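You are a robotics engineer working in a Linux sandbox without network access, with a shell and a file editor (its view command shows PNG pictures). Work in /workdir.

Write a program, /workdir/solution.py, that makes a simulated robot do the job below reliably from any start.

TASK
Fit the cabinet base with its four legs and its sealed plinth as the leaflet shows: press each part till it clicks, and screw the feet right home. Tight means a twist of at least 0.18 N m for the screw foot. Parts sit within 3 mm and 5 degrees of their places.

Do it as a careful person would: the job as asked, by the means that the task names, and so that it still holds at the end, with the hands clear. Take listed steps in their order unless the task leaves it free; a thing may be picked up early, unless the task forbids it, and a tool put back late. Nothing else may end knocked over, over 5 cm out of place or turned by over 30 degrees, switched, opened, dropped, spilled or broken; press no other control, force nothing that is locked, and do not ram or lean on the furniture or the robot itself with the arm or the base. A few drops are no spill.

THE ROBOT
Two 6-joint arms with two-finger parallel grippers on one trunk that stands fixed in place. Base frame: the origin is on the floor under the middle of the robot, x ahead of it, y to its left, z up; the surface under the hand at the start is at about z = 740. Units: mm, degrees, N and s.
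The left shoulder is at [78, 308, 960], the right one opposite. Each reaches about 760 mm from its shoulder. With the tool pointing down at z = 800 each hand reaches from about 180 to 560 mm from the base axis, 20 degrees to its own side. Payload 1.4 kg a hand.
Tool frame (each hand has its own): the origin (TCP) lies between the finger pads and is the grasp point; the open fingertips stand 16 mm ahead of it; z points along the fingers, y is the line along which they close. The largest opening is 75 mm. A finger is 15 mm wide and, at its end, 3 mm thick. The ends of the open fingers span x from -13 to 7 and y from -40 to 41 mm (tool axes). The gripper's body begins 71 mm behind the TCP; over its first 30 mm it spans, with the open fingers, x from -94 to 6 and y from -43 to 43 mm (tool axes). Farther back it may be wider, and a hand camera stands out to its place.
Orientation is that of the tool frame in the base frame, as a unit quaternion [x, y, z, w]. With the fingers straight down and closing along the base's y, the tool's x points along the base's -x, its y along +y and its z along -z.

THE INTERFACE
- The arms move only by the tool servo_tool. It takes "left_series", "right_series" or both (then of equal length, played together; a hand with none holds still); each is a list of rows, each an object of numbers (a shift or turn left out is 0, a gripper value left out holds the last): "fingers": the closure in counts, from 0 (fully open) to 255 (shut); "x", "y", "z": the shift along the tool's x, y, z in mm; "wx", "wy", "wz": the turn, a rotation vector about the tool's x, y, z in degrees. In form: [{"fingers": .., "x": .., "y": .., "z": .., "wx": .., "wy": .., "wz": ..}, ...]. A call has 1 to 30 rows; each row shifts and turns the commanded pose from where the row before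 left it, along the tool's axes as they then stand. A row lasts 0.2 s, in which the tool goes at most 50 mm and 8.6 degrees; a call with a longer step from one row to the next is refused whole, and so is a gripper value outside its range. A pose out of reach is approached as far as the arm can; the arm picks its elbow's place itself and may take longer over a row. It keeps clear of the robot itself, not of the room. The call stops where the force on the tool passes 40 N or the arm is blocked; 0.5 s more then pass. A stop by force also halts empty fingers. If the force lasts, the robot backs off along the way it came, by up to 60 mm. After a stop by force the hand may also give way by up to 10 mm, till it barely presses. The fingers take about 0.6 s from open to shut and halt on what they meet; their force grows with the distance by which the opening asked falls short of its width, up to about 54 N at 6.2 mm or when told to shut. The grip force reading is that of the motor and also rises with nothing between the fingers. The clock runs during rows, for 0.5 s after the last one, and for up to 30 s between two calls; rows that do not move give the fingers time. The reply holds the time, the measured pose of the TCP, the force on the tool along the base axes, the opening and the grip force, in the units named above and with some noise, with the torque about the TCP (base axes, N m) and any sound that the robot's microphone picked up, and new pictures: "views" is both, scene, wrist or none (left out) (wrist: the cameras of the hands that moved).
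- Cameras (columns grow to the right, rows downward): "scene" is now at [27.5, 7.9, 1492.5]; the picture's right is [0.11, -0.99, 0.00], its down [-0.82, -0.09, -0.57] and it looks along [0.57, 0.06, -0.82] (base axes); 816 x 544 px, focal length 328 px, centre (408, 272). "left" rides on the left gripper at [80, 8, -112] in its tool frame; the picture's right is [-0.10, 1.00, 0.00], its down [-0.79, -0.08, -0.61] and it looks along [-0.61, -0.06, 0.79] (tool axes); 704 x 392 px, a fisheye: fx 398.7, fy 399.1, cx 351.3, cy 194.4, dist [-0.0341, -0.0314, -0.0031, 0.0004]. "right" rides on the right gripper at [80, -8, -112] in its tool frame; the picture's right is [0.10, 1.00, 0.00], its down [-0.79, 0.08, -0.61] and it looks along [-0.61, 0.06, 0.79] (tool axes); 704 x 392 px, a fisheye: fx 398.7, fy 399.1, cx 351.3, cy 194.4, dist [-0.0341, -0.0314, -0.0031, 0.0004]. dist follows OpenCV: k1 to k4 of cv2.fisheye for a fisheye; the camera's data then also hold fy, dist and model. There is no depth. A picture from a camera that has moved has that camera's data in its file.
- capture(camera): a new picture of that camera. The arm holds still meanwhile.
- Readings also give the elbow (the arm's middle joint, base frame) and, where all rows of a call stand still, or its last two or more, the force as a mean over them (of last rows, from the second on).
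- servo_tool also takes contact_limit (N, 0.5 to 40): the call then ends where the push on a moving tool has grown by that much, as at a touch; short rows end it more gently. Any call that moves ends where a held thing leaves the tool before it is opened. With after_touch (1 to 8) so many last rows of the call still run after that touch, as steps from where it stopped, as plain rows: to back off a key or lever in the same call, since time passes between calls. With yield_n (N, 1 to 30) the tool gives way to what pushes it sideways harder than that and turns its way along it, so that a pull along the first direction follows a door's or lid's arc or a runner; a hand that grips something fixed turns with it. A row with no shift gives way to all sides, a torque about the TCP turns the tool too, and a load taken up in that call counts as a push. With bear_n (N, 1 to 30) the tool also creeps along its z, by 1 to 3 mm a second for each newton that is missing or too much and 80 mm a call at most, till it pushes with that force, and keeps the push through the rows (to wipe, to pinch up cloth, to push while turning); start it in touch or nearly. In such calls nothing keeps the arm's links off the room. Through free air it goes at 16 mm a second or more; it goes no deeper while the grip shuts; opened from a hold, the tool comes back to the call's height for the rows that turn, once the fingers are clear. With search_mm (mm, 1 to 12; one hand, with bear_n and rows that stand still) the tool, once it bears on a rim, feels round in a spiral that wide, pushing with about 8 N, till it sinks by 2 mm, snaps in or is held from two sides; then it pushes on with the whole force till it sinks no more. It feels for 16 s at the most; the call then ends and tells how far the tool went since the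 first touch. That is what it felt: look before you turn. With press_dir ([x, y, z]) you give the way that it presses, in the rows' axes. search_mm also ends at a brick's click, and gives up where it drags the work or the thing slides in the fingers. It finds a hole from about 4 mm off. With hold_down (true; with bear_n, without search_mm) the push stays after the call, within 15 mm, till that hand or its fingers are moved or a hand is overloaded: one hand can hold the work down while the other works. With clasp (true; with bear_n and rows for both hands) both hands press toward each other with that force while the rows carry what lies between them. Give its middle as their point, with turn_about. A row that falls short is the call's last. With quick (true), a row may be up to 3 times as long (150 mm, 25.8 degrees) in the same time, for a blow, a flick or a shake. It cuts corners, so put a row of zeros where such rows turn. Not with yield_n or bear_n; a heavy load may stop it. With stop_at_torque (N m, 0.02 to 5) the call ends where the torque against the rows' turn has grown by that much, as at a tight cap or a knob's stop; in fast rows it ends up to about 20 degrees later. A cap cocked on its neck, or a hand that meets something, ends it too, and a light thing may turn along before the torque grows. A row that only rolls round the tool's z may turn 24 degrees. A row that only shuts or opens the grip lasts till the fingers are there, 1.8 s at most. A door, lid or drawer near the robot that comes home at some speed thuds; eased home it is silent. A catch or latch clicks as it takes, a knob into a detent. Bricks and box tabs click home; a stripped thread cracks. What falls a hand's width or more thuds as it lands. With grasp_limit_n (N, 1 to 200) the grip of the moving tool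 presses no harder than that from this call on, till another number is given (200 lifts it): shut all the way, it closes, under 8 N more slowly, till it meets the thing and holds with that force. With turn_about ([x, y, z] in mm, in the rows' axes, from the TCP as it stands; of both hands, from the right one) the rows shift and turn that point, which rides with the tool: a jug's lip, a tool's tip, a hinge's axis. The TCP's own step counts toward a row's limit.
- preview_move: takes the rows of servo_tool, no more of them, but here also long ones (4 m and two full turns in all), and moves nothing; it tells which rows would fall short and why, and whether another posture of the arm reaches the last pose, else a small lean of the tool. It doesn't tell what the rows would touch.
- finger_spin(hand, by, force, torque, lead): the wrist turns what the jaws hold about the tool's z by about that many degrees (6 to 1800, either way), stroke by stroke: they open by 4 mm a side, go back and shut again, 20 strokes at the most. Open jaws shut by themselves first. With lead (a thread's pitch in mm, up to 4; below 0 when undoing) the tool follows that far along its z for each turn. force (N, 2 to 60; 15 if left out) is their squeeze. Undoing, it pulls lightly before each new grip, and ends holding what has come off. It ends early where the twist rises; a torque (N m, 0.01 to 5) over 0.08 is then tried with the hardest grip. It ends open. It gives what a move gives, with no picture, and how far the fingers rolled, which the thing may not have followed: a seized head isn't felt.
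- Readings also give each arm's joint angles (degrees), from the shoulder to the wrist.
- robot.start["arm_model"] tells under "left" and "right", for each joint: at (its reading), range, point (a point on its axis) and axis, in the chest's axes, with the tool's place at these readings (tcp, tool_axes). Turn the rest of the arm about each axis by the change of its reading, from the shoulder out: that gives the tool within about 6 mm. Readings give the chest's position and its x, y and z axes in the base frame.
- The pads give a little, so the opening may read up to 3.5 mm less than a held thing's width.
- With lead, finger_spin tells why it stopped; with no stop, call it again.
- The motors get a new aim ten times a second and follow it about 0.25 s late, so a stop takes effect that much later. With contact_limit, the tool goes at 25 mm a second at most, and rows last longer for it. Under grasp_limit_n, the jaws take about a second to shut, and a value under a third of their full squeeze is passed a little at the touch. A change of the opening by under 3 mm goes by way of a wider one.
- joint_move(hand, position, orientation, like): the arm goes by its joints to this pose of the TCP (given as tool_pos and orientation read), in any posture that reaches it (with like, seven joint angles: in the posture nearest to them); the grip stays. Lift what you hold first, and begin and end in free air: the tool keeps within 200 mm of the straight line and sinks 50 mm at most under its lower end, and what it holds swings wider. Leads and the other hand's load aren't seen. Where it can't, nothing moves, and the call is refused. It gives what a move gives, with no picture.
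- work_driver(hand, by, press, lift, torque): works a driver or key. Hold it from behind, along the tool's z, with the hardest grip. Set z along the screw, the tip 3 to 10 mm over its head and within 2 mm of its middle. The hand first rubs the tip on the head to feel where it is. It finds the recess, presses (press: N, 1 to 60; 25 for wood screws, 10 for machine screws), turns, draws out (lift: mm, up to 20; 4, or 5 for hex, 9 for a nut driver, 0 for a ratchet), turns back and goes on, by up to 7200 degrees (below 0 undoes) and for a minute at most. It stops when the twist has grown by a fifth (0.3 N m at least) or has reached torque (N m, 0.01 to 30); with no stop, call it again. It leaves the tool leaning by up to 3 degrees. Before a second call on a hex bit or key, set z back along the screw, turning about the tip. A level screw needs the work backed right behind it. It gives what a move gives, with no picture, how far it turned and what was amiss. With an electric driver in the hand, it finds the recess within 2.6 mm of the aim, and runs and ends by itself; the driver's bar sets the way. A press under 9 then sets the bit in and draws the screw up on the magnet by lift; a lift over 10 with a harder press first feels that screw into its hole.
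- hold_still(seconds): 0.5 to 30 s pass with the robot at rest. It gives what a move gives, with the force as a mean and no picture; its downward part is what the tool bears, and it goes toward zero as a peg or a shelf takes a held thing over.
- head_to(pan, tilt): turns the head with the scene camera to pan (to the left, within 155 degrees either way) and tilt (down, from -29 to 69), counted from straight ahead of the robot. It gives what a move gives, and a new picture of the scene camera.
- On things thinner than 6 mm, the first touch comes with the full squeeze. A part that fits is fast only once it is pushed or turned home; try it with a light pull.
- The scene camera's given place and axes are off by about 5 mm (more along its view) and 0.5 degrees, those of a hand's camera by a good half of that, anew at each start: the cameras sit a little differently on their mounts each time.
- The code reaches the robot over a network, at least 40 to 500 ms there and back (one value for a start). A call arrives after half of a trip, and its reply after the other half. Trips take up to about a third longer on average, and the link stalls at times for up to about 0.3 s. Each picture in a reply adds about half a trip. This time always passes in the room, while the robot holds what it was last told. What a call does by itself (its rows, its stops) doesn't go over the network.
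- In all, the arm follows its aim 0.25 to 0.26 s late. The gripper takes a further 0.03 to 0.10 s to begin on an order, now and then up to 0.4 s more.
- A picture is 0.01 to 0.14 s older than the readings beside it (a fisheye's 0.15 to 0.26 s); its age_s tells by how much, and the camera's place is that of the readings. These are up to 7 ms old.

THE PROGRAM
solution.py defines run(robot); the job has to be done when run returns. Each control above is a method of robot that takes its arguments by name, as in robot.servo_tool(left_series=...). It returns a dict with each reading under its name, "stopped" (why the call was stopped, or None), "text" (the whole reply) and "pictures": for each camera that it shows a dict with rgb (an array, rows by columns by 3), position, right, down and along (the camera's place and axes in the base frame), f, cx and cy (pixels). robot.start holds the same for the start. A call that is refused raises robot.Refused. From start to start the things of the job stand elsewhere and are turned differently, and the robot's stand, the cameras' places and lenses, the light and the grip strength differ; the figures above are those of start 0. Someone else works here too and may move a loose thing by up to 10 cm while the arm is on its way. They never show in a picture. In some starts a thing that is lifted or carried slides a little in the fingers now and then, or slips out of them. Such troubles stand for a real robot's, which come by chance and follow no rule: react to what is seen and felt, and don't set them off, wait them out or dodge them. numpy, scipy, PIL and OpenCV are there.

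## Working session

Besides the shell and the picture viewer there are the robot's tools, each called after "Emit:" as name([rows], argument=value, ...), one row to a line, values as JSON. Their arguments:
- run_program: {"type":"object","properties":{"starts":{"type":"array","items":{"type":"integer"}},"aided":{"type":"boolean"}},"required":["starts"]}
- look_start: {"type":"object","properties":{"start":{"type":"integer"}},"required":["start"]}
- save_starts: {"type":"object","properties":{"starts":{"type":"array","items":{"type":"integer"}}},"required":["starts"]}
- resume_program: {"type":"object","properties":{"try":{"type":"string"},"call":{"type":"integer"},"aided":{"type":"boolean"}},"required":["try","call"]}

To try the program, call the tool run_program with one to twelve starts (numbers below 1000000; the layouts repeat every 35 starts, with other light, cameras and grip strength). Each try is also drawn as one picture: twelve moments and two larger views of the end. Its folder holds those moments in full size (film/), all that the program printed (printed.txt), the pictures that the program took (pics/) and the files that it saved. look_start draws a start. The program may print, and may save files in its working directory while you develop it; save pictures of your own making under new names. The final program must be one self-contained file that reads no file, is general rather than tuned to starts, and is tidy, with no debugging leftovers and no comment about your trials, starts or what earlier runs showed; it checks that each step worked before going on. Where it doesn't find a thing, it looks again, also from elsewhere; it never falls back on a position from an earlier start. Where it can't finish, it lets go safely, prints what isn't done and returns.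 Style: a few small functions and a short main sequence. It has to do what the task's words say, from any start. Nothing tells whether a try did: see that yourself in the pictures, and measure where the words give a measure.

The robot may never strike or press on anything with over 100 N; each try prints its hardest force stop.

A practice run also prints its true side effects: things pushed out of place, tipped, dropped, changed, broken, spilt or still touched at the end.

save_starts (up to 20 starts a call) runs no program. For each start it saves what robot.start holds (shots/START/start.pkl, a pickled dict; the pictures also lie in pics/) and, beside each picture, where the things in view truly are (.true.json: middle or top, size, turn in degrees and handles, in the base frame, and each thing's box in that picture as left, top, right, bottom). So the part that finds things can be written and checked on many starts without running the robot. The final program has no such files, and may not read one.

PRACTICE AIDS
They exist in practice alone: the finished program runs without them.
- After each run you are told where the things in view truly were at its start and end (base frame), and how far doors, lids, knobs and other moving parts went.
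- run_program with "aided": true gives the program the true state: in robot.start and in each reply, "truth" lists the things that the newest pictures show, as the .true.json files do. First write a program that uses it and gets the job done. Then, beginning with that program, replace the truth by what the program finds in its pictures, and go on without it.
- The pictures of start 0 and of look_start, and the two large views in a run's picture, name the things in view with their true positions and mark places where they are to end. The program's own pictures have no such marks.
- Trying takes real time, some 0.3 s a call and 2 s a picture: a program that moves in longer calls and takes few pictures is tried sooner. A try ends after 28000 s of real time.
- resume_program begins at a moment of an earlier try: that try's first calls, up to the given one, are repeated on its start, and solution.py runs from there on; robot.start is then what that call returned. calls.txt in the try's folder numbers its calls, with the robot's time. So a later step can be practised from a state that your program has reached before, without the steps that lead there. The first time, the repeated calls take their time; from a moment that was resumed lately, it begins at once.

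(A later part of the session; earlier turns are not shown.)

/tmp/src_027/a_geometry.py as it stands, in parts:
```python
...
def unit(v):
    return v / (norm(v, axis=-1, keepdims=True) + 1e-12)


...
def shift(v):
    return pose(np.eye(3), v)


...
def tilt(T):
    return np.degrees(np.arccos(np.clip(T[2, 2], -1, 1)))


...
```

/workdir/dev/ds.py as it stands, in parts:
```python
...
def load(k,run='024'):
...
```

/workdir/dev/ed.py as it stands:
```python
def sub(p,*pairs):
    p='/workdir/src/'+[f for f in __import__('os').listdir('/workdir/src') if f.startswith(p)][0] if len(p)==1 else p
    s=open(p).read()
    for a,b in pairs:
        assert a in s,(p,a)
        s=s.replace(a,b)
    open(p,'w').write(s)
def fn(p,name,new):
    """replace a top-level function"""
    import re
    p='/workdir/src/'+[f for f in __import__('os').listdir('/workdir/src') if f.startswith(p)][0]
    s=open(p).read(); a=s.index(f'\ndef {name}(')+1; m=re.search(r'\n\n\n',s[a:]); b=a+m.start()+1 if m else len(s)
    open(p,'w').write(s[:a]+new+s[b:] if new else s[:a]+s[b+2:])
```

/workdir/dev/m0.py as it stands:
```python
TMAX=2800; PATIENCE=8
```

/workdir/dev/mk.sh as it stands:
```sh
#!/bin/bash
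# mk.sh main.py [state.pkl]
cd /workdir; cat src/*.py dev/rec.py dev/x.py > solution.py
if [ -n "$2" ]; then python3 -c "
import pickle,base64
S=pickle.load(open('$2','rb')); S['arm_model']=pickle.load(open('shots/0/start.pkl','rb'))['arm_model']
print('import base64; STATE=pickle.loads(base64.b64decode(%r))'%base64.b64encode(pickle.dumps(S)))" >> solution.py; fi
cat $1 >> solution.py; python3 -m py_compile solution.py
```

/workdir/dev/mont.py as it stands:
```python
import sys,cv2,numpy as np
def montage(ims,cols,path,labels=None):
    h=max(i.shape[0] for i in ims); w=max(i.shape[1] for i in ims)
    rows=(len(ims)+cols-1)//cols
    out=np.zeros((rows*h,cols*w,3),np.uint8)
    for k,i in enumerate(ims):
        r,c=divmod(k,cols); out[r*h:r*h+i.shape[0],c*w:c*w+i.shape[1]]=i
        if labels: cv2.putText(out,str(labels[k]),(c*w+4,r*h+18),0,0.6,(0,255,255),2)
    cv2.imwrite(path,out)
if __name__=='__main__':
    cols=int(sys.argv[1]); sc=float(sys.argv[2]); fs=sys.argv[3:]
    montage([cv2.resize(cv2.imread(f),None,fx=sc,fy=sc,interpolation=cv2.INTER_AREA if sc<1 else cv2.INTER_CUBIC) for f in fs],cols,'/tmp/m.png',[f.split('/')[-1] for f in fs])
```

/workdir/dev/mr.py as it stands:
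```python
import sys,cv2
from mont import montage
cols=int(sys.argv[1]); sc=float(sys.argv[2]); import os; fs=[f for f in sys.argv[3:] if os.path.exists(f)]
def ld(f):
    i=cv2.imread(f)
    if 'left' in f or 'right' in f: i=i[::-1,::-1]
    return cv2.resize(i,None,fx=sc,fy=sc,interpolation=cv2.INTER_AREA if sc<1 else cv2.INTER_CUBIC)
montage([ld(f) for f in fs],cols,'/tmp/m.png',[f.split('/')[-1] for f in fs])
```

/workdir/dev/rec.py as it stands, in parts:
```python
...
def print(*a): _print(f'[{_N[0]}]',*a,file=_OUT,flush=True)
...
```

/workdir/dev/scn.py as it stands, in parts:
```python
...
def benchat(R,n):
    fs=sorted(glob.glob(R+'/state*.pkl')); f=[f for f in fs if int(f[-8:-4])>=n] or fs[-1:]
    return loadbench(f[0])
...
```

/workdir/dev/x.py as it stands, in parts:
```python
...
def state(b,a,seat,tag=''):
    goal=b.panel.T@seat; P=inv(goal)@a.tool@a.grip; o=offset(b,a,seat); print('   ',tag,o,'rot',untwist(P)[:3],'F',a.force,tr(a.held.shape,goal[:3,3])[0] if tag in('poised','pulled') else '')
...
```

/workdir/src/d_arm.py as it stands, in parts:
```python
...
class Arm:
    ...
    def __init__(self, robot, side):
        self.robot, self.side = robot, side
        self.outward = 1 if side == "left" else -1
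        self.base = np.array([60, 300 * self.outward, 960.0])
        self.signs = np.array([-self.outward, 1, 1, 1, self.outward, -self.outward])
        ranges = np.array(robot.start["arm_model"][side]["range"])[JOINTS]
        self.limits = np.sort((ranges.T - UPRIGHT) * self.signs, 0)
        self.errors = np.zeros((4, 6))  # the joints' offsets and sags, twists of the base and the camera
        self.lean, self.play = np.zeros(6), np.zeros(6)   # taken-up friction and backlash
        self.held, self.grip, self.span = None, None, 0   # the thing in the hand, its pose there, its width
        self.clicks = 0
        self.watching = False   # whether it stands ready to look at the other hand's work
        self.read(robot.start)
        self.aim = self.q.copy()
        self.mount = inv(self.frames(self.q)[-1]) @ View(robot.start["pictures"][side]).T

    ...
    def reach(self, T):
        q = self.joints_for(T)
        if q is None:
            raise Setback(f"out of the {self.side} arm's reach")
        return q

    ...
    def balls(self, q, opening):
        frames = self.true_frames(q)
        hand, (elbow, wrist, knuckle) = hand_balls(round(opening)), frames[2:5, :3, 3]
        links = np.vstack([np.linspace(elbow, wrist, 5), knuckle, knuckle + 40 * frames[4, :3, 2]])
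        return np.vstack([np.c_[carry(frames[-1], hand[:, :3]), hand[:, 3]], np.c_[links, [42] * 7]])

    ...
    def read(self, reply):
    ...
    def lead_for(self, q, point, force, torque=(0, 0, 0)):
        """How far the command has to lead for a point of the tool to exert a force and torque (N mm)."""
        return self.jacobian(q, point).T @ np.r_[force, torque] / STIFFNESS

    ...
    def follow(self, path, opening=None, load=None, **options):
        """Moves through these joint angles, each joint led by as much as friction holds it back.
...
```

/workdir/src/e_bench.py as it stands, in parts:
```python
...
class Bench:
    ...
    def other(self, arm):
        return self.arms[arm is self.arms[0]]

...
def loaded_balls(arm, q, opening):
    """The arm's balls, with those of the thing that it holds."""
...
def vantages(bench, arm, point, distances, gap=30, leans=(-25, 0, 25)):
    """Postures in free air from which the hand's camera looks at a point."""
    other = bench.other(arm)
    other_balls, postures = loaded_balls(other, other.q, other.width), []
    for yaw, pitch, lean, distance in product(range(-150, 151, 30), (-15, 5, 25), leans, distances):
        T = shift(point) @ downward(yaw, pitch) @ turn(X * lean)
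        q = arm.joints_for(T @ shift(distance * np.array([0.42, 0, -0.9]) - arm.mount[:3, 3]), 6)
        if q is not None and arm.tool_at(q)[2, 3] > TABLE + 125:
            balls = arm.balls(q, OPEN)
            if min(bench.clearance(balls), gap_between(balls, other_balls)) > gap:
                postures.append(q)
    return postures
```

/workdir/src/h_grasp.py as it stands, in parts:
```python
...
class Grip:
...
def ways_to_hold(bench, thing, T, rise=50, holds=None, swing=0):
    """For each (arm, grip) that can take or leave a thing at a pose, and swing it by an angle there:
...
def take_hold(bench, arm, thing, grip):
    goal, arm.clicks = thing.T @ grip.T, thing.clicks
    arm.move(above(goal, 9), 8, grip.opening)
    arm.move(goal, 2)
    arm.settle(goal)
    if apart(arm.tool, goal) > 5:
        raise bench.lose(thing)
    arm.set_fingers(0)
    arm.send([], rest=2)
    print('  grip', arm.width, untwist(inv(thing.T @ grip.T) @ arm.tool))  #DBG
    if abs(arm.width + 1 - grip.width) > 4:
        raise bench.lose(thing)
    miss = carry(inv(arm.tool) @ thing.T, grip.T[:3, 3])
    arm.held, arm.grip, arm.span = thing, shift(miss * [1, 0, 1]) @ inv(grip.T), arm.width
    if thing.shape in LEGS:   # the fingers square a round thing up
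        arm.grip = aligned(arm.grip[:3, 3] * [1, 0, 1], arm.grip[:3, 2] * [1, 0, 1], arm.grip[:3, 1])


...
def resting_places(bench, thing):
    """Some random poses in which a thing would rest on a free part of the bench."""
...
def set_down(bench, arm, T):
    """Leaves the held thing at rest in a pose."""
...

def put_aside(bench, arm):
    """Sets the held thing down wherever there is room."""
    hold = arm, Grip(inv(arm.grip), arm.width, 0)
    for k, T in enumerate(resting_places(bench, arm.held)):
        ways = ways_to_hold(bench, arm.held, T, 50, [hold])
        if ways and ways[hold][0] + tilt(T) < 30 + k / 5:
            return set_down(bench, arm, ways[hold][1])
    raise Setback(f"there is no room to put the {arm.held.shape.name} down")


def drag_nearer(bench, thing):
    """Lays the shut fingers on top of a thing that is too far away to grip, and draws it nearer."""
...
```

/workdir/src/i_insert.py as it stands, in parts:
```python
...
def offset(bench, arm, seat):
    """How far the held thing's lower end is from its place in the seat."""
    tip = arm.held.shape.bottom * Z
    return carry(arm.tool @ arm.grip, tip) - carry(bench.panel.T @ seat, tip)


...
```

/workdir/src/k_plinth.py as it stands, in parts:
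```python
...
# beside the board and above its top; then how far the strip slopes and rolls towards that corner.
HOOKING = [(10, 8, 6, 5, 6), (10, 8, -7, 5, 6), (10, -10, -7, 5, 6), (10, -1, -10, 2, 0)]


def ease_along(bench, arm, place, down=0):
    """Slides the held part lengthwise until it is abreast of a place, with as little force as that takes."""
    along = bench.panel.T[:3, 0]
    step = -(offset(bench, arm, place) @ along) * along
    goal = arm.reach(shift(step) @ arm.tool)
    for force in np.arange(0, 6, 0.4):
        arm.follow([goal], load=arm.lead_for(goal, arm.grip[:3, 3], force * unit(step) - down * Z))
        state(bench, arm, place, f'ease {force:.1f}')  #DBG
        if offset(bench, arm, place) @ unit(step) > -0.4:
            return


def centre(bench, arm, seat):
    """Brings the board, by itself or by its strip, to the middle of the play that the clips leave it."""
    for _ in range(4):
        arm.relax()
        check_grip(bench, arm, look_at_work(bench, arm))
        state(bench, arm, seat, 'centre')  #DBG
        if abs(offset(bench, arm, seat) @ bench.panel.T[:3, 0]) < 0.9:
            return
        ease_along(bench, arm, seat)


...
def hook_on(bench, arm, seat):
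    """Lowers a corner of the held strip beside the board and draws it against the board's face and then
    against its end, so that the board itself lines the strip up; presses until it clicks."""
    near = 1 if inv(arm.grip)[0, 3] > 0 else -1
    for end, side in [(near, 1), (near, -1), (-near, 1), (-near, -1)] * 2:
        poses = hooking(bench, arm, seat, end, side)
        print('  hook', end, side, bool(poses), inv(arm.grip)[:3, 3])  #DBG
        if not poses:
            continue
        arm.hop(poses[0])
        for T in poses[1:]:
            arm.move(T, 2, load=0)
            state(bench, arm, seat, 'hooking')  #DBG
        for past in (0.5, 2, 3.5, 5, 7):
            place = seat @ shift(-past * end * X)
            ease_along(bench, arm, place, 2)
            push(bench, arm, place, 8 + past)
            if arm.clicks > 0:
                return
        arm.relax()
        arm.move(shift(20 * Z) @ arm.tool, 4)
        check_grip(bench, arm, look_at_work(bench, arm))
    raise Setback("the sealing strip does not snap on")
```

```bash
cd /workdir; for k in 23 21 28 34; do echo "=== $k"; grep -A1 "Setback\|Not done\|fitted\|Error" runs/028_start$k/log.txt | cut -c1-150; done; for k in 23 28; do echo == $k; sed -n '/plan plinth board/,$p' runs/028_start$k/log.txt | grep -v "  panel " | cut -c1-130; done
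```

```text
=== 23
[360] The legs and the plinth are fitted.
[360] real 1109.3677237033844 cpu 109.26078512299999 pics 106
=== 21
[196] Setback: the plinth clip is not where it was
[196] 6 ['run', 'work', 'fit_next', 'put_in', 'pick_up', 'take_hold']
--
[556] The legs and the plinth are fitted.
[556] real 1818.8130583763123 cpu 123.36552078300001 pics 179
=== 28
[434] The legs and the plinth are fitted.
[434] real 1598.7945342063904 cpu 203.053017453 pics 131
=== 34
[351] Setback: the panel is not where it was
[351] 8 ['run', 'work', 'fit_next', 'put_in', 'insert', 'hover', 'look_at_work', 'panel_in']
[357] Setback: there is no room to put the sealing strip down
[357] 4 ['run', 'work', 'free_hands', 'put_aside']
[361] Setback: there is no room to put the sealing strip down
[361] 4 ['run', 'work', 'free_hands', 'put_aside']
[365] Setback: there is no room to put the sealing strip down
[365] 4 ['run', 'work', 'free_hands', 'put_aside']
[369] Setback: there is no room to put the sealing strip down
[369] 4 ['run', 'work', 'free_hands', 'put_aside']
[373] Setback: there is no room to put the sealing strip down
[373] 4 ['run', 'work', 'free_hands', 'put_aside']
[385] Not done: sealing strip
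[385] real 1337.9917924404144 cpu 137.123263406 pics 107
== 23
[273] plan plinth board left [ 0.  93.3] pitch 20 [ 3.1 -0.  37.5] 16
[277] pick plinth board left [421.4 -49.6 804.8] 0 0.7 [ 0.  -0.1  0.1  3.4 -0.6 -0.9]
[282]   grip 15.7 [-0.  -0.   0.1  0.1 -0.7  0.4]
[285] watch 25 [-7.4  6.4 30.8 56.9 41.5 -7.8] 594251 [-264.7  109.1  148.6]
[288]   inhand 0.69 [-1.  -0.3  0.  -2.1 -1.1  0.1] 15.7
[291]   inhand 0.63 [ 0.1  0.2 -0.1  0.6  0.3 -0.1] 15.7
[291]     poised [ 1.4 -0.3  3.4] rot [-0.1  0.3  0.1] F [ 0.  -1.1 -2.7] [([335.0, -43.0, 825.0], 90.0, 1)]
[294]   inhand 0.63 [-0.  -0.  -0.   0.1  0.1 -0.2] 15.7
[294]     poised [ 0.2 -0.6  1.3] rot [0.  0.  0.1] F [ 0.4  0.2 -2.3] [([334.0, -44.0, 823.0], 90.0, 1)]
[295]     dip 0 [ 0.3 -1.1  9.1] rot [0.  0.1 0.1] F [ 1.4  0.4 -2.2] 
[296]     bear 0 [-0.4  1.5  0.4] rot [ 0.1 -0.5 -0.3] F [-0.1  2.3 -1.7] 
[297]     push 4 [ 0.7  2.4 -1.3] rot [ 0.1 -0.4 -0.1] F [ 0.  -0.5  4.4] 
[298]     push 8 [ 1.   3.1 -1.8] rot [ 0.1 -0.4 -0.1] F [ 0.3 -1.2  7.6] 
[299]     push 12 [ 1.   3.9 -2.5] rot [ 0.1 -0.6  0. ] F [-0.3 -0.7 11.5] 
[302]   inhand 0.6 [ 0.6  0.3 -0.1 -0.5  0.4  0.3] 15.7
[302]     centre [-0.9  0.1 -0.1] rot [ 0.5  0.  -0.4] F [ 0.9 -1.8  1.9] 
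[307]   inspect plinth board 0.66 335 [ 0.1  0.1 -0.3  0.1  0.8 -0.5] ([([333.0, -43.0, 804.0], 89.0, 0)], [([422.0, -44.0], 90.0)
[315] looked left 2 90 1 [1.4 1. ]
[325] looked left 2 90 4 [0. 0.]
[326] long sealing strip 0.61 [  0.2   0.1   1.5 444.6 365.  744.8]
[327] == t 667.5 cpu 106 home 7
[327] choose sealing strip [[33.0]] [32] [70] (0,)
[327] plan sealing strip left [ 0.  93.3] pitch 10 [-1.6  0.  11.9] 20
[329] pick sealing strip left [444.6 365.  747.8] 0 0.66 [ 0.1 -0.1 -0.2  1.7 -2.3  0.6]
[333]   grip 19.5 [ 0.1  0.2  0.1  2.  -1.6  1.3]
[336] watch 29 [-11.5   3.   29.3  59.3  43.5  26.3] 470685 [ 219.9 -111.5  177.9]
[339]   inhand 0.6 [ 0.6  0.1 -0.1 -1.1  0.1  1.6] 19.5
[339]   hook -1 1 True [-2.2 -0.   8.7]
[341]     hooking [ 5.8 12.4 17.7] rot [-6.2 -4.7 -0.2] F [0.1 0.1 2.8] 
[342]     hooking [-2.7 12.2 11.1] rot [-4.7 -4.6 -0.5] F [ 2.7 -1.9 -1.1] 
[343]     hooking [0.1 8.5 5.3] rot [-0.  -2.6 -0.2] F [ 1.2 -1.3  1.9] 
[344]     ease 0.0 [-0.8  2.3  5.2] rot [-0.  -2.6 -0.4] F [-2.4  2.8  1.6] 
[345]     ease 0.4 [0.  0.5 5. ] rot [-0.  -2.5 -0.4] F [-1.5  1.9  2.2] 
[346]     ease 0.8 [-0.3 -0.3  3.4] rot [-0.2 -2.3 -0.4] F [ 0.9 -0.3  0.9] 
[347]    >> ['heard: snap'] None
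[347]     push 8.5 [0.5 0.4 0.3] rot [-0.6 -0.8 -0.4] F [-1.9  2.6  7.3] 
[350]   inhand 0.62 [ 0.2  0.7  0.   0.7 -0.1 -1.2] 19.5
[350]     centre [ 1.1 -0.2  0.4] rot [-0.5 -0.2 -0.2] F [-0.9  0.3  0.4] 
[355]   inspect sealing strip 0.64 226 [-0.2 -0.1 -0.2 -1.   1.   0.8] ([], [([422.0, -44.0], 90.0)])
[360] The legs and the plinth are fitted.
[360] real 1109.3677237033844 cpu 109.26078512299999 pics 106
== 28
[327] plan plinth board right [ 0.  93.3] pitch 0 [ 0. -0. 36.] 16
[329] pick plinth board right [ 461.3 -411.   790.7] 0 0.67 [ 0.2 -0.  -0.  -0.2  1.5  0.1]
[334]   grip 16.0 [-0.2  0.2  0.   1.2 -0.5  0.3]
[337] watch 52 [-33.   21.5   0.7  50.9 -42.3 -41.3] 1000000 [ 197.6 -176.4  230. ]
[340]   inhand 0.72 [-0.1  0.8  0.6  0.4 -0.4  2.5] 16.0
[341]     poised [ 1.3 -2.1  0.2] rot [ 0.   0.1 -0.2] F [ 0.2  0.5 -2.4] [([457.0, -97.0, 821.0], 179.0, 1)]
[342]     poised [ 1.7 -0.4  0.7] rot [0.2 0.3 0. ] F [ 0.2  0.8 -2.7] [([457.0, -95.0, 822.0], 179.0, 0)]
[343]     poised [-0.3 -2.1 -0.1] rot [ 0.2 -0.3  0.1] F [-1.4 -0.1 -2.1] [([456.0, -97.0, 821.0], 179.0, 1)]
[346]   inhand 0.64 [-0.1  0.6 -0.1  0.5  0.1  0.3] 16.0
[346]     poised [ 0.8  0.1 -3.7] rot [-0.2  0.5  0.1] F [ 0.7  1.6 -2.1] [([456.0, -94.0, 817.0], 179.0, 1)]
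[347]     dip 0 [1.3 0.9 8.9] rot [-0.3  0.7  0.2] F [ 1.1  0.9 -2.7] 
[348]     bear 0 [1.2 0.3 1.9] rot [-0.3  0.7  0.2] F [ 1.4  1.8 -1. ] 
[349]     push 4 [-0.5  0.8 -0. ] rot [-0.   0.4  0.5] F [-2.7 -0.9  1.2] 
[350]     push 8 [-0.1  0.7 -1.3] rot [0.1 0.3 0.5] F [-1.9 -0.8  5.7] 
[351]     push 12 [-0.1  0.4 -2.2] rot [0.3 0.2 0.5] F [-3.4 -0.9  8.4] 
[354]   inhand 0.67 [ 0.3  1.  -0.1  0.9  0.2  0.1] 16.0
[354]     centre [1.6 0.  0.6] rot [0.2 1.2 0.4] F [ 0.4 -0.3  0. ] 
[355]     ease 0.0 [0.1 0.1 1.9] rot [-0.   1.3  0.5] F [ 3.7  1.3 -3. ] 
[358]   inhand 0.67 [ 0.  -0.  -0.   0.4 -0.1 -0.2] 16.0
[358]     centre [-0.8  0.   0.5] rot [0.1 1.2 0.5] F [ 2.9  1.4 -0.6] 
[363]   inspect plinth board 0.58 293 [ 0.   0.6  0.   1.9  0.5 -1.1] ([([454.0, -94.0, 804.0], 179.0, 0)], [([457.0, -5.0], 179.0
[376] looked left 2 98 4 [0. 0.]
[377] long sealing strip 0.61 [  0.   -0.   -1.2 419.  404.5 748.3]
[378] == t 789.4 cpu 199 home 7
[378] choose sealing strip [[91.0]] [29] [44] (0,)
[378] plan sealing strip left [ 0.  93.3] pitch 20 [-83.1   0.   12.5] 20
[380] pick sealing strip left [419.  404.5 748.3] 0 0.64 [ 0.  -0.1 -0.   1.9 -0.3  0.3]
[384]   grip 19.2 [-0.4  0.  -0.1  0.9  0.2 -0.4]
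[388] watch 26 [  10.1   44.   -41.4   70.8   29.6 -100. ] 342283 [ 156.7 -182.6  134.4]
[392]   inhand 0.59 [ 0.5  0.1  0.1 -1.3 -0.   1.9] 19.2
[392]   hook -1 1 True [-82.7   0.2  10.4]
[394]     hooking [-11.5   8.   21.5] rot [-6.  -5.2 -0.1] F [0.2 0.7 3.4] 
[395]     hooking [-12.5  -2.3  14.2] rot [-4.5 -4.8 -0.3] F [-1.8  3.6 -0.7] 
[396]     hooking [-11.5  -1.1   6.3] rot [ 0.1 -2.2 -0. ] F [-2.8  3.3 -0.6] 
[397]     ease 0.0 [-5.1 -0.2  4.6] rot [ 0.2 -1.5 -0.1] F [-2.   2.6  0.4] 
[398]     ease 0.4 [-4.2  0.3  5. ] rot [ 0.1 -1.5 -0.1] F [-1.3  1.   1.1] 
[399]     ease 0.8 [-3.8 -0.   4.4] rot [ 0.2 -1.5 -0.1] F [-1.8  2.6  0.8] 
[400]     ease 1.2 [-2.8 -0.4  4.6] rot [ 0.2 -1.6 -0.1] F [-3.2  2.6  0.7] 
[401]     ease 1.6 [-2.5 -0.3  4.5] rot [ 0.2 -1.6 -0.1] F [-1.7 -0.4  2.8] 
[402]     ease 2.0 [-2.5 -0.3  4.5] rot [ 0.2 -1.6  0. ] F [-2.6  0.7  1.7] 
[403]     ease 2.4 [-2.3 -0.3  4.5] rot [ 0.2 -1.6 -0.1] F [-3.2  0.6  2.3] 
[404]     ease 2.8 [-2.4  0.   4.4] rot [ 0.4 -1.6 -0.1] F [-4.4  2.3  2.4] 
[405]     ease 3.2 [2.6 0.6 8. ] rot [ 0.4 -2.5  0.3] F [-3.7  3.6 -0.7] 
[406]     push 8.5 [-2.5 -0.8  1.1] rot [ 0.7 -0.4 -0.1] F [-0.   1.6  5.8] 
[407]     ease 0.0 [-1.  -1.   3.6] rot [ 0.6 -0.2 -0.1] F [-2.6  1.3  0.5] 
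[408]     ease 0.4 [-1.5 -1.5  1.3] rot [ 0.7 -0.3 -0.2] F [ 0.7 -1.5  4.6] 
[409]     ease 0.8 [-0.8 -0.7  1.3] rot [ 0.7 -0.2 -0.1] F [-1.1  0.2  3.5] 
[410]     ease 1.2 [-0.3 -0.5  1.6] rot [ 0.7 -0.2 -0. ] F [-2.8  3.8  0.8] 
[411]    >> ['heard: snap'] None
[411]     push 10 [-4.7 -1.5 -2.5] rot [ 0.3  0.6 -0.4] F [ 2.5 -2.  11.7] 
[414]   inhand 0.58 [-0.4  0.1 -0.1  1.1 -0.2 -1. ] 19.2
[414]     centre [2.5 0.8 1.3] rot [-0.4  0.   0. ] F [ 2.2 -2.3  2.7] 
[415]     ease 0.0 [4.3 2.3 2.4] rot [-0.6 -0.4  0.3] F [ 3.8 -0.9  0.3] 
[416]     ease 0.4 [3.2 1.9 2.2] rot [-0.7 -0.4  0.2] F [ 2.6 -1.   1.2] 
[417]     ease 0.8 [2.3 1.3 2.5] rot [-0.6 -0.4  0.2] F [-0.5  4.  -1.5] 
[418]     ease 1.2 [0.7 0.2 2.6] rot [-0.5 -0.3 -0. ] F [-0.6  2.6 -0.5] 
[419]     ease 1.6 [0.5 0.  2.5] rot [-0.4 -0.2 -0.1] F [ 0.2  2.5 -1.3] 
[420]     ease 2.0 [ 0.3 -0.1  2.3] rot [-0.5 -0.1 -0.1] F [ 2.5 -1.7  3. ] 
[423]   inhand 0.6 [-0.3  0.4 -0.   0.  -0.  -0.3] 19.2
[423]     centre [-0.3 -0.3  1.3] rot [-0.6  0.1 -0.1] F [-1.3  1.6 -0.6] 
[428]   inspect sealing strip 0.6 357 [ 0.  -0.1 -0.1  0.3  0.7  1.3] ([], [([457.0, -5.0], 179.0)])
[434] The legs and the plinth are fitted.
[434] real 1598.7945342063904 cpu 203.053017453 pics 131
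```

```bash
cd /workdir; sed -n '/plan sealing/,$p' runs/028_start34/log.txt | head -12 | cut -c1-150; echo; sed -n '/plan sealing/,$p' runs/028_start21/log.txt | grep -v "  panel " | cut -c1-120 | head -70; grep -B6 "\[196\] Setback" runs/028_start21/log.txt | cut -c1-150; ls runs/028_start34/d03[45]*; python3 dev/mr.py 4 0.7 runs/028_start34/d034[0-9]_p.jpg runs/028_start34/d035[01]_t.jpg runs/028_start21/d019[0-6]_p.jpg
```

```text
[339] plan sealing strip left [ 0.  93.3] pitch 40 [-5.8  0.  11.9] 20
[341] pick sealing strip left [385.1 356.9 747.6] 0 0.54 [ 0.  -0.   0.1  1.7 -2.7  0.3]
[345]   grip 19.2 [ 0.   0.1 -0.   0.4  0.2 -0.8]
[348] watch 140 [ 20.7 -13.3  43.7  17.2 -11.7 -74.3] 457755 [ 241.  -131.5  150.3]
[351]   panel 0.28 167 [-0.1 -0.   0.1  2.7  1.  -0. ]
[351] Setback: the panel is not where it was
[351] 8 ['run', 'work', 'fit_next', 'put_in', 'insert', 'hover', 'look_at_work', 'panel_in']
[357] Setback: there is no room to put the sealing strip down
[357] 4 ['run', 'work', 'free_hands', 'put_aside']
[361] Setback: there is no room to put the sealing strip down
[361] 4 ['run', 'work', 'free_hands', 'put_aside']
[365] Setback: there is no room to put the sealing strip down

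[501] plan sealing strip left [ 0.  93.3] pitch 30 [-84.5   0.   12.8] 20
[503] pick sealing strip left [531.6 402.2 747.6] 0 0.67 [ 0.  -0.1 -0.   3.1 -1.2  1.1]
[507]   grip 19.4 [ 0.1 -0.3 -0.3 -1.1 -0.4 -0.1]
[511] watch 194 [ 35.5  10.7  19.   34.9 -33.1 -33.5] 656415 [ 162.3 -168.3  150.7]
[515]   inhand 0.6 [ 0.1  0.7  0.2 -2.2  0.2  0.4] 19.4
[515]   hook -1 1 True [-81.6   0.1  12. ]
[517]     hooking [ 8.8 11.3 21.6] rot [-5.7 -4.9 -0.1] F [ 3.1 -1.5  1.5] 
[518]     hooking [-0.7  9.6 24.2] rot [-3.9 -5.8 -0.4] F [ 4.2 -0.1  2.2] 
[519]     hooking [ 2.   9.1 15.5] rot [ 0.7 -2.5  0.5] F [-0.3  0.1  4.4] 
[520]     ease 0.0 [ 3.2  8.  11. ] rot [ 0.6 -0.5  1.2] F [-3.2  3.   0.3] 
[521]     ease 0.4 [ 3.2  7.9 10.8] rot [ 0.7 -0.5  1.3] F [ 1.7 -0.3  4. ] 
[522]     ease 0.8 [ 2.8  7.6 11.1] rot [ 0.6 -0.6  1.1] F [ 2.4 -0.3  4.2] 
[523]     ease 1.2 [-1.4  0.4 11.7] rot [ 0.3 -1.8  0.4] F [-1.6  0.4  0.8] 
[524]     ease 1.6 [-0.6 -0.1 12.4] rot [ 0.4 -2.2  0.4] F [0.2 0.8 0. ] 
[525]     push 8.5 [-0.8  6.9 -0.2] rot [-0.7  1.3  0.3] F [-3.1  1.3  4.9] 
[526]     ease 0.0 [-0.5  2.1 -0.7] rot [-1.1  1.8  0.3] F [1.1 0.6 1. ] 
[527]     ease 0.4 [-0.8  1.9 -1.6] rot [-1.1  1.9  0.3] F [ 2.  -0.7  1.5] 
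[528]     ease 0.8 [-1.6  1.5 -1.5] rot [-0.8  1.9  0.3] F [2.5 0.7 1.8] 
[529]     ease 1.2 [-1.3  1.9 -1.5] rot [-0.8  1.9  0.2] F [-0.7  1.8  0.1] 
[530]     ease 1.6 [-1.6  1.4 -1.5] rot [-0.7  1.9  0.2] F [0.7 1.  1.2] 
[531]     ease 2.0 [-1.6  1.2 -1.5] rot [-0.7  1.8  0.2] F [-0.7  2.1  0.3] 
[532]     ease 2.4 [-1.8  1.1 -1.2] rot [-0.7  1.7  0.2] F [2.2 0.4 1.9] 
[533]     ease 2.8 [-1.3 -1.5 -0.4] rot [-0.8  1.5  0.1] F [-0.6  2.5  0.8] 
[534]    >> ['heard: snap'] None
[534]     push 10 [-1.1  1.4 -4. ] rot [0.1 2.1 0.2] F [ 2.6 -4.4 12.4] 
[537]   inhand 0.58 [ 0.2 -1.3 -0.1  0.5 -0.1  2. ] 19.4
[537]     centre [-1.3 -2.8  1.1] rot [0.3 0.2 0. ] F [-2.4  0.6 -0.6] 
[538]     ease 0.0 [-1.2 -2.   1.3] rot [ 0.3  0.1 -0. ] F [ 1.7 -2.3 -0.4] 
[539]     ease 0.4 [-1.1 -1.7  1.3] rot [0.3 0.1 0. ] F [ 2.8 -4.   0.1] 
[540]     ease 0.8 [-1.1 -1.6  1.6] rot [0.3 0.1 0. ] F [ 1.2 -1.7 -0.1] 
[541]     ease 1.2 [-0.7 -0.5  1.3] rot [0.5 0.2 0. ] F [-2.1 -0.1 -2.4] 
[542]     ease 1.6 [-0.5  0.6  1.2] rot [ 0.6  0.2 -0. ] F [ 2.6 -2.4  0.4] 
[545]   inhand 0.6 [ 0.1  0.1 -0.  -0.  -0.  -0.1] 19.4
[545]     centre [-1.1 -0.1  1.2] rot [ 0.6  0.3 -0.1] F [-2.4  1.1 -1.3] 
[550]   inspect sealing strip 0.61 272 [ 0.1  0.5 -0.1  0.1 -0.5  1.3] ([], [([397.0, -66.0], -91.0)])
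[556] The legs and the plinth are fitted.
[556] real 1818.8130583763123 cpu 123.36552078300001 pics 179
[185]     push 8 [ 1.1  2.1 -0.8] rot [0.2 0.2 0.3] F [ 0.9 -0.3  8.2] 
[190] == t 407.9 cpu 69 home 4
[190] choose plinth clip [[52.0, 300.0], [300.0, 34.0]] [22, 11] [24, 24] (0, 1)
[190] plan plinth clip left [-115.   45.] pitch 15 [-2.3  8.7 11.2] 57
[192] pick plinth clip left [437.1 176.3 773.1] 0 0.77 [-0.  -0.2  0.2  1.3  0.3 -0.6]
[196]   grip 0.0 [-0.2  0.   0.  -0.3  0.6  0.5]
[196] Setback: the plinth clip is not where it was
runs/028_start34/d0341_p.jpg
runs/028_start34/d0351_t.jpg
```

View /tmp/m.png

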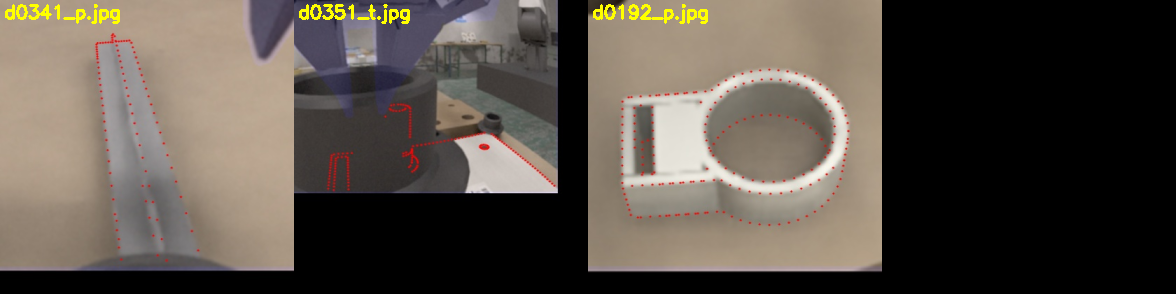

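```bash
cd /workdir; sed -n '/\[196\] Setback/,/plan/p' runs/028_start21/log.txt | grep "part plinth\|gone" | cut -c1-120; grep -H ">>" runs/02[5678]_start*/log.txt | grep -v "heard: snap'\] None\|torque" | cut -c1-190 | head -30
```

```text
[231] part plinth clip 0.76 [345.8 195.1 770.8] 0 True
[231] part plinth clip 0.42 [521.2  52.6 749.3] 0 False
[231] part plinth clip 0.42 [ 498.6 -212.3  750. ] 0 False
[231] part plinth clip 0.23 [519.4 -44.9 748.8] 0 False
[231] part plinth clip 0.17 [546.3 -89.  746.2] 0 False
runs/025_start1/log.txt:[154]    >> ['heard: thud', 'stopped in row 2 (left hand): the held thing left the tool; the commanded pose is now the measured one'] stopped in row 2 (left hand): th
runs/026_start4/log.txt:[296]    >> ['stopped in row 7 (left hand): the held thing left the tool; the commanded pose is now the measured one'] stopped in row 7 (left hand): the held thing le
runs/027_start21/log.txt:[879]    >> ['stopped in row 3 (left hand): the arm was blocked; the commanded pose is now the measured one'] stopped in row 3 (left hand): the arm was blocked; the 
runs/027_start21/log.txt:[880]    >> ['stopped in row 6 (left hand): the arm was blocked; the commanded pose is now the measured one'] stopped in row 6 (left hand): the arm was blocked; the 
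runs/027_start21/log.txt:[881]    >> ['stopped in row 6 (left hand): the arm was blocked; the commanded pose is now the measured one'] stopped in row 6 (left hand): the arm was blocked; the 
runs/027_start25/log.txt:[351]    >> ['stopped in row 3 (right hand): the arm was blocked; the commanded pose is now the measured one'] stopped in row 3 (right hand): the arm was blocked; th
runs/027_start25/log.txt:[352]    >> ['stopped in row 6 (right hand): the arm was blocked; the commanded pose is now the measured one'] stopped in row 6 (right hand): the arm was blocked; th
runs/027_start25/log.txt:[353]    >> ['stopped in row 7 (right hand): the arm was blocked; the commanded pose is now the measured one'] stopped in row 7 (right hand): the arm was blocked; th
runs/027_start28/log.txt:[327]    >> ['stopped in row 3 (right hand): the arm was blocked; the commanded pose is now the measured one'] stopped in row 3 (right hand): the arm was blocked; th
runs/027_start28/log.txt:[328]    >> ['stopped in row 6 (right hand): the arm was blocked; the commanded pose is now the measured one'] stopped in row 6 (right hand): the arm was blocked; th
runs/027_start28/log.txt:[329]    >> ['stopped in row 7 (right hand): the arm was blocked; the commanded pose is now the measured one'] stopped in row 7 (right hand): the arm was blocked; th
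runs/027_start28/log.txt:[900]    >> ['stopped in row 8 (left hand): the force on the tool passed its limit at 40 N (the readings are from after the stop); the commanded pose is now the meas
runs/027_start29/log.txt:[663]    >> ['heard: pop'] None
runs/027_start29/log.txt:[668]    >> ['heard: thud, thud'] None
runs/027_start3/log.txt:[915]    >> ['stopped in row 8 (right hand): the held thing left the tool; the commanded pose is now the measured one'] stopped in row 8 (right hand): the held thing 
runs/027_start34/log.txt:[808]    >> ['stopped in row 1 (left hand): the force on the tool passed its limit at 40 N (the readings are from after the stop); the commanded pose is now the meas
runs/027_start34/log.txt:[831]    >> ['stopped in row 7 (left hand): the force on the tool passed its limit at 40 N (the readings are from after the stop); the commanded pose is now the meas
runs/027_start34/log.txt:[895]    >> ['stopped in row 7 (left hand): the force on the tool passed its limit at 40 N (the readings are from after the stop); the commanded pose is now the meas
runs/028_start34/log.txt:[305]    >> ['right hand out of reach, approached as far as the arm can: row 1 (row 1: the arm would meet the other arm; short by 12.0 mm and 2.0 degrees)'] None
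```

```bash
cd /workdir; cat dev/t61.py; grep "^\[30[0-9]\]\|^\[29[0-9]\]" runs/028_start34/log.txt | grep -v "  panel"| cut -c1-150; grep "^\[34[6-9]\]\|^\[35[0-4]\]" runs/027_start25/log.txt | cut -c1-150 | head -20; cat > dev/t66.py <<'EOF'
from scn import *
R='/workdir/runs/'+sys.argv[1]; L,V=pickle.load(open(R+'/log.pkl','rb'))
for n in map(int,sys.argv[2:]):
    b=benchat(R,n); r=L[n-1][2]
    if 'left_joint angles' not in r: continue
    for a in b.arms: a.read(r)
    A,B=[a.balls(a.q,a.width) for a in b.arms]; G=norm(A[:,None,:3]-B[:,:3],axis=-1)-A[:,3:]-B[:,3]; i,j=np.unravel_index(G.argmin(),G.shape)
    print(n,G.min().round(1),i-len(A),j-len(B),[a.q.round() for a in b.arms],[a.force for a in b.arms])
EOF
cd dev; python3 t66.py 028_start34 299 302 304 305 306 307; python3 t66.py 027_start25 351 352 353;  python3 t66.py 027_start21 879 880 881
```

```text
from lib import *
np.set_printoptions(precision=1)
R,side,a0,a1='/workdir/runs/'+sys.argv[1],sys.argv[2],int(sys.argv[3]),int(sys.argv[4])
b=loadbench(sorted(glob.glob(R+'/state*.pkl'))[1]); A=b.arms[side=='right']
print(A.limits)
for n,aim,q,r,a in replay(R,side):
    if a0<=n<=a1: print(n,'q',q,'tool',A.tool_at(q)[:3,3],'F',r[side+'_force'],'w',a.width,(r['stopped'] or '')[:30])
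[290]     poised [ 2.9 -3.   4.3] rot [ 0.7 -0.2 -0.1] F [ 0.9  0.2 -2.7] [([476.0, -105.0, 827.0], -91.0, 1)]
[291]     poised [1.5 0.3 2.2] rot [ 0.3  0.2 -0.2] F [ 0.  -0.1 -1.9] [([475.0, -102.0, 825.0], -91.0, 1)]
[294]   inhand 0.61 [ 0.3 -0.1 -0.   0.1  0.2  0.6] 15.6
[294]     poised [ 0.4 -1.4  1. ] rot [ 0.2 -0.3 -0.3] F [-2.4 -0.5 -2.3] [([473.0, -103.0, 823.0], -91.0, 0)]
[297]   inhand 0.61 [ 0.2  0.  -0.3  0.3  0.3 -0.8] 15.6
[297]     poised [ 1.1 -0.5  1.2] rot [ 0.3  0.  -0.3] F [-0.3 -0.5 -1.5] [([474.0, -102.0, 824.0], -91.0, 1)]
[300]   inhand 0.55 [-0.1 -0.  -0.  -0.2 -0.1  0. ] 15.6
[300]     poised [-0.7  0.4 -1.1] rot [-0.   0.   0.1] F [-0.1  0.6 -3.4] [([472.0, -101.0, 822.0], -90.0, 1)]
[301]     dip 0 [-0.2  0.5  9.3] rot [0.1 0.1 0.1] F [-0.1  0.6 -2.3] 
[302]     bear 0 [-1.3 -0.4 -0.1] rot [-0.3 -0.1 -0. ] F [ 1.1  1.  -2.1] 
[303]     push 4 [-2.4  0.8 -2.2] rot [-0.4 -0.3  0.2] F [-0.3  0.1  3.5] 
[304]     push 8 [-3.   1.5 -2.9] rot [-0.5 -0.2  0.2] F [1.7 0.3 6.6] 
[305]    >> ['right hand out of reach, approached as far as the arm can: row 1 (row 1: the arm would meet the other arm; short by 12.0 mm and 2.0 degr
[305]     push 12 [-2.9  1.3 -3.1] rot [-0.5 -0.2  0.2] F [2.9 1.5 8.7] 
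[308]   inhand 0.65 [ 0.  -0.2  0.   0.  -0.   0.2] 15.6
[308]     centre [-0.4 -1.4 -1.2] rot [-0.1 -0.5  0. ] F [ 0.4  1.1 -0.1] 
[309]     ease 0.0 [1.3 0.3 3.8] rot [ 0.2 -0.5 -0.2] F [ 0.4 -0.6 -3. ] 
[347]     push 4 [-1.6  1.  -0.2] rot [-0.3  0.1 -0. ] F [-2.3 -0.3  1.7] 
[348]     push 8 [-2.3  0.5 -1.3] rot [-0.5  0.1 -0.1] F [-1.  -1.1  7.2] 
[349]     push 12 [-3.  -0.4 -2.5] rot [-0.8  0.1 -0.1] F [-1.5 -1.2 12.6] 
[350]     push 16 [-4.4 -1.2 -3.9] rot [-1.   0.4 -0.1] F [-0.6 -0.8 16.8] 
[351]    >> ['stopped in row 3 (right hand): the arm was blocked; the commanded pose is now the measured one'] stopped in row 3 (right hand): the arm 
[351]     push 20 [-1.   2.3  0.2] rot [ 0.3 -0.2  0.3] F [-2.4 -1.3 19.5] 
[352]    >> ['stopped in row 6 (right hand): the arm was blocked; the commanded pose is now the measured one'] stopped in row 6 (right hand): the arm 
[352]     push 24 [-0.6  1.5  0.3] rot [ 0.6 -1.  -0.1] F [-0.8 -0.8 22.1] 
[353]    >> ['stopped in row 7 (right hand): the arm was blocked; the commanded pose is now the measured one'] stopped in row 7 (right hand): the arm 
[353]     push 28 [-0.2  1.  -0. ] rot [ 0.6 -1.3 -0.6] F [ 0.  -0.7 24.9] 
302 22.3 -1 -5 [array([-56.,  26.,  -1.,  50.,  41.,  42.]), array([ 29.,  47., -20.,  56.,   6., -64.])] [array([-0.1,  0.8,  0.9]), array([ 1.1,  1. , -2.1])]
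304 20.2 -1 -5 [array([-56.,  26.,  -1.,  50.,  41.,  42.]), array([ 29.,  47., -20.,  56.,   7., -64.])] [array([-0.18,  0.66,  0.1 ]), array([1.66, 0.28, 6.56])]
305 20.3 -1 -5 [array([-56.,  26.,  -1.,  50.,  41.,  42.]), array([ 29.,  47., -20.,  56.,   7., -64.])] [array([0.1, 0. , 0.7]), array([2.9, 1.5, 8.7])]
306 20.9 -1 -5 [array([-56.,  26.,  -1.,  50.,  41.,  42.]), array([ 29.,  47., -20.,  56.,   6., -64.])] [array([-1.1,  0.3,  0.2]), array([ 0.4,  1.1, -0.1])]
351 74.3 -81 -4 [array([-40.,   8.,  13.,  34.,  15.,  22.]), array([ 27.,  61., -29.,  24.,  30., -34.])] [array([-0.08,  0.  ,  0.4 ]), array([-2.42, -1.33, 19.52])]
352 74.3 -81 -4 [array([-39.,   8.,  13.,  34.,  15.,  22.]), array([ 27.,  60., -27.,  22.,  30., -33.])] [array([ 0.09,  0.12, -0.2 ]), array([-0.81, -0.82, 22.11])]
353 74.1 -81 -4 [array([-39.,   8.,  13.,  34.,  15.,  22.]), array([ 27.,  60., -26.,  21.,  29., -33.])] [array([-0.79, -0.26,  0.41]), array([ 0.04, -0.69, 24.93])]
879 59.2 -3 -53 [array([-35.,  47., -18.,  28., -29.,  48.]), array([ 42.,  -8.,  20.,  42., -12.,  58.])] [array([-0.14,  0.51, 18.64]), array([ 0.31,  0.42, -0.16])]
880 58.7 -3 -53 [array([-35.,  47., -17.,  27., -28.,  48.]), array([ 42.,  -8.,  20.,  42., -12.,  58.])] [array([-1.57,  1.48, 22.79]), array([ 0.16, -0.03, -0.22])]
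881 58.3 -3 -53 [array([-35.,  47., -16.,  26., -28.,  48.]), array([ 42.,  -8.,  20.,  42., -12.,  58.])] [array([-1.35,  1.1 , 25.11]), array([-0.05, -0.4 ,  0.16])]
```

```bash
cd /workdir/dev && python3 - <<'EOF'
from ed import *
sub('e',('''    other_balls, postures = loaded_balls(other, other.q, other.width), []
''','''    other_balls, postures = loaded_balls(other, other.q, other.width), []
    other_balls = np.vstack([other_balls, other_balls - [0, 0, 40, 0]])   # it may have to go down to its work
'''))
sub('d',('''        self.clicks = 0
''','''        self.source, self.clicks = None, 0                # where that thing was taken from; its clicks
'''))
sub('h',("goal, arm.clicks = thing.T @ grip.T, thing.clicks","goal, arm.source, arm.clicks = thing.T @ grip.T, thing.T, thing.clicks"))
fn('h','put_aside','''def put_aside(bench, arm):
    """Sets the held thing down in a handy free place, or else where it was taken from."""
    hold, best = (arm, Grip(inv(arm.grip), arm.width, 0)), (np.inf, arm.source)
    for k, T in enumerate(resting_places(bench, arm.held)):
        cost, same = ways_to_hold(bench, arm.held, T, 50, [hold]).get(hold, (np.inf, T))
        if cost + tilt(T) < best[0]:
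            best = cost + tilt(T), same
        if best[0] < 30 + k / 5:
            break
    set_down(bench, arm, best[1])
''')
sub('k',("(10, -10, -7, 5, 6), (10, -1, -10, 2, 0)]","(10, -18, -7, 5, 8), (10, -3, -10, 2, 0)]"))
fn('k','ease_along','''def overhang(bench, arm, place):
    """How far the held long part lies lengthwise from a place on the panel."""
    return (inv(bench.panel.T) @ arm.tool @ arm.grip - place)[0, 3] * bench.panel.T[:3, 0]


def ease_along(bench, arm, place):
    """Slides the held part lengthwise to a place, with as little force as that takes."""
    step = -overhang(bench, arm, place)
    goal = arm.reach(shift(step) @ arm.tool)
    for force in np.arange(0, 6, 0.4):
        arm.follow([goal], load=arm.lead_for(goal, arm.grip[:3, 3], force * unit(step) - 2 * Z))
        state(bench, arm, place, f'ease {force:.1f}')  #DBG
        if overhang(bench, arm, place) @ unit(step) > -0.4:
            return
''')
sub('k',("if abs(offset(bench, arm, seat) @ bench.panel.T[:3, 0]) < 0.9:","if norm(overhang(bench, arm, seat)) < 0.9:"),("ease_along(bench, arm, place, 2)","ease_along(bench, arm, place)"))
EOF
(timeout 550 python3 t63.py 23 34 1 28 25 2>&1 | cut -c1-150 | tail -30) & (timeout 550 python3 dry.py 19 20 2>&1 | cut -c1-200 | tail -12); wait; cd ..; dev/mk.sh dev/m0.py
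```

```text
23 plinth right 14 -0.0 True 1 [(27, 930499, array([217., 114., 178.]))] 1.8 
23 plinth left 15 0.0 True 1 [(13, 901750, array([-222.,  110.,  177.]))] 1.9 
23 sealin right 14 -0.0 True 1 [(33, 462620, array([217., 114., 178.]))] 1.6 [True, True, True, True]
23 sealin left 16 -2.0 True 1 [(28, 481842, array([ 222., -110.,  177.]))] 1.6 [True, True, True, True]
34 plinth right 18 2.0 True 1 [(80, 839710, array([-270., -176.,  194.]))] 1.7 
34 plinth left 38 -46.0 True 1 [(159, 960195, array([ 195., -116.,  185.]))] 2.7 
34 sealin right 18 -2.0 True 1 [(85, 455401, array([237., 135., 149.]))] 1.4 [False, False, True, True]
34 sealin left 78 -47.0 True 1 [(200, 655403, array([ 162., -170.,  150.]))] 2.3 [True, True, True, True]
1 plinth right 16 0.0 True 1 [(54, 826778, array([-272., -175.,  195.]))] 1.9 
1 plinth left 21 -4.0 True 1 [(86, 871368, array([ 214., -153.,  241.]))] 2.3 
1 sealin right 17 -0.0 True 1 [(61, 379014, array([149., 142., 178.]))] 1.6 [True, False, True, True]
1 sealin left 30 -43.0 True 1 [(116, 454679, array([ 243., -132.,  149.]))] 2.2 [True, True, True, True]
28 plinth right 14 2.0 True 1 [(49, 807087, array([ 277., -170.,  195.]))] 1.6 
28 plinth left 27 6.0 True 1 [(25, 443261, array([216., 224., 176.]))] 1.9 
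28 sealin right 15 -2.0 True 1 [(54, 222612, array([-277.,  170.,  195.]))] 1.3 [True, True, True, True]
28 sealin left 47 -83.0 True 1 [(28, 413564, array([ 158., -182.,  135.]))] 1.5 [True, False, True, True]
25 plinth right 27 -6.0 True 1 [(27, 392148, array([-218.,  223.,  177.]))] 2.0 
25 plinth left 15 -2.0 True 1 [(45, 812848, array([-276., -171.,  195.]))] 1.6 
25 sealin right 40 -83.0 True 1 [(29, 359582, array([158., 182., 135.]))] 1.5 [False, True, True, True]
25 sealin left 15 -2.0 True 1 [(53, 223615, array([-276., -171.,  195.]))] 1.3 [True, True, True, True]
regrip 50 494 left 140 56 [392.33   4.1  782.3 ] 113
regrip 3 217 left 70 38 [365.85 -13.37 776.77] 27
stroke left 220.0 180.0
Setback: the left arm was x
8 ['run', 'work', 'fit_next', 'put_in', 'pick_up', 'approach', 'travel', 'follow']
stroke right 230.0 180.0
stroke left 240.0 180.0
stroke right 242.5 165.00000000000003
watch 106 [-30.55   3.71  22.99  24.76 -22.91 -28.35] 1000000 [ -85.08 -264.99  160.93]
watch 108 [ 42.14   2.54  31.62  18.18 -30.7  -17.21] 452256 [-207.48  188.23  103.28]
The legs and the plinth are fitted.
588 calls 1406.2 s
```

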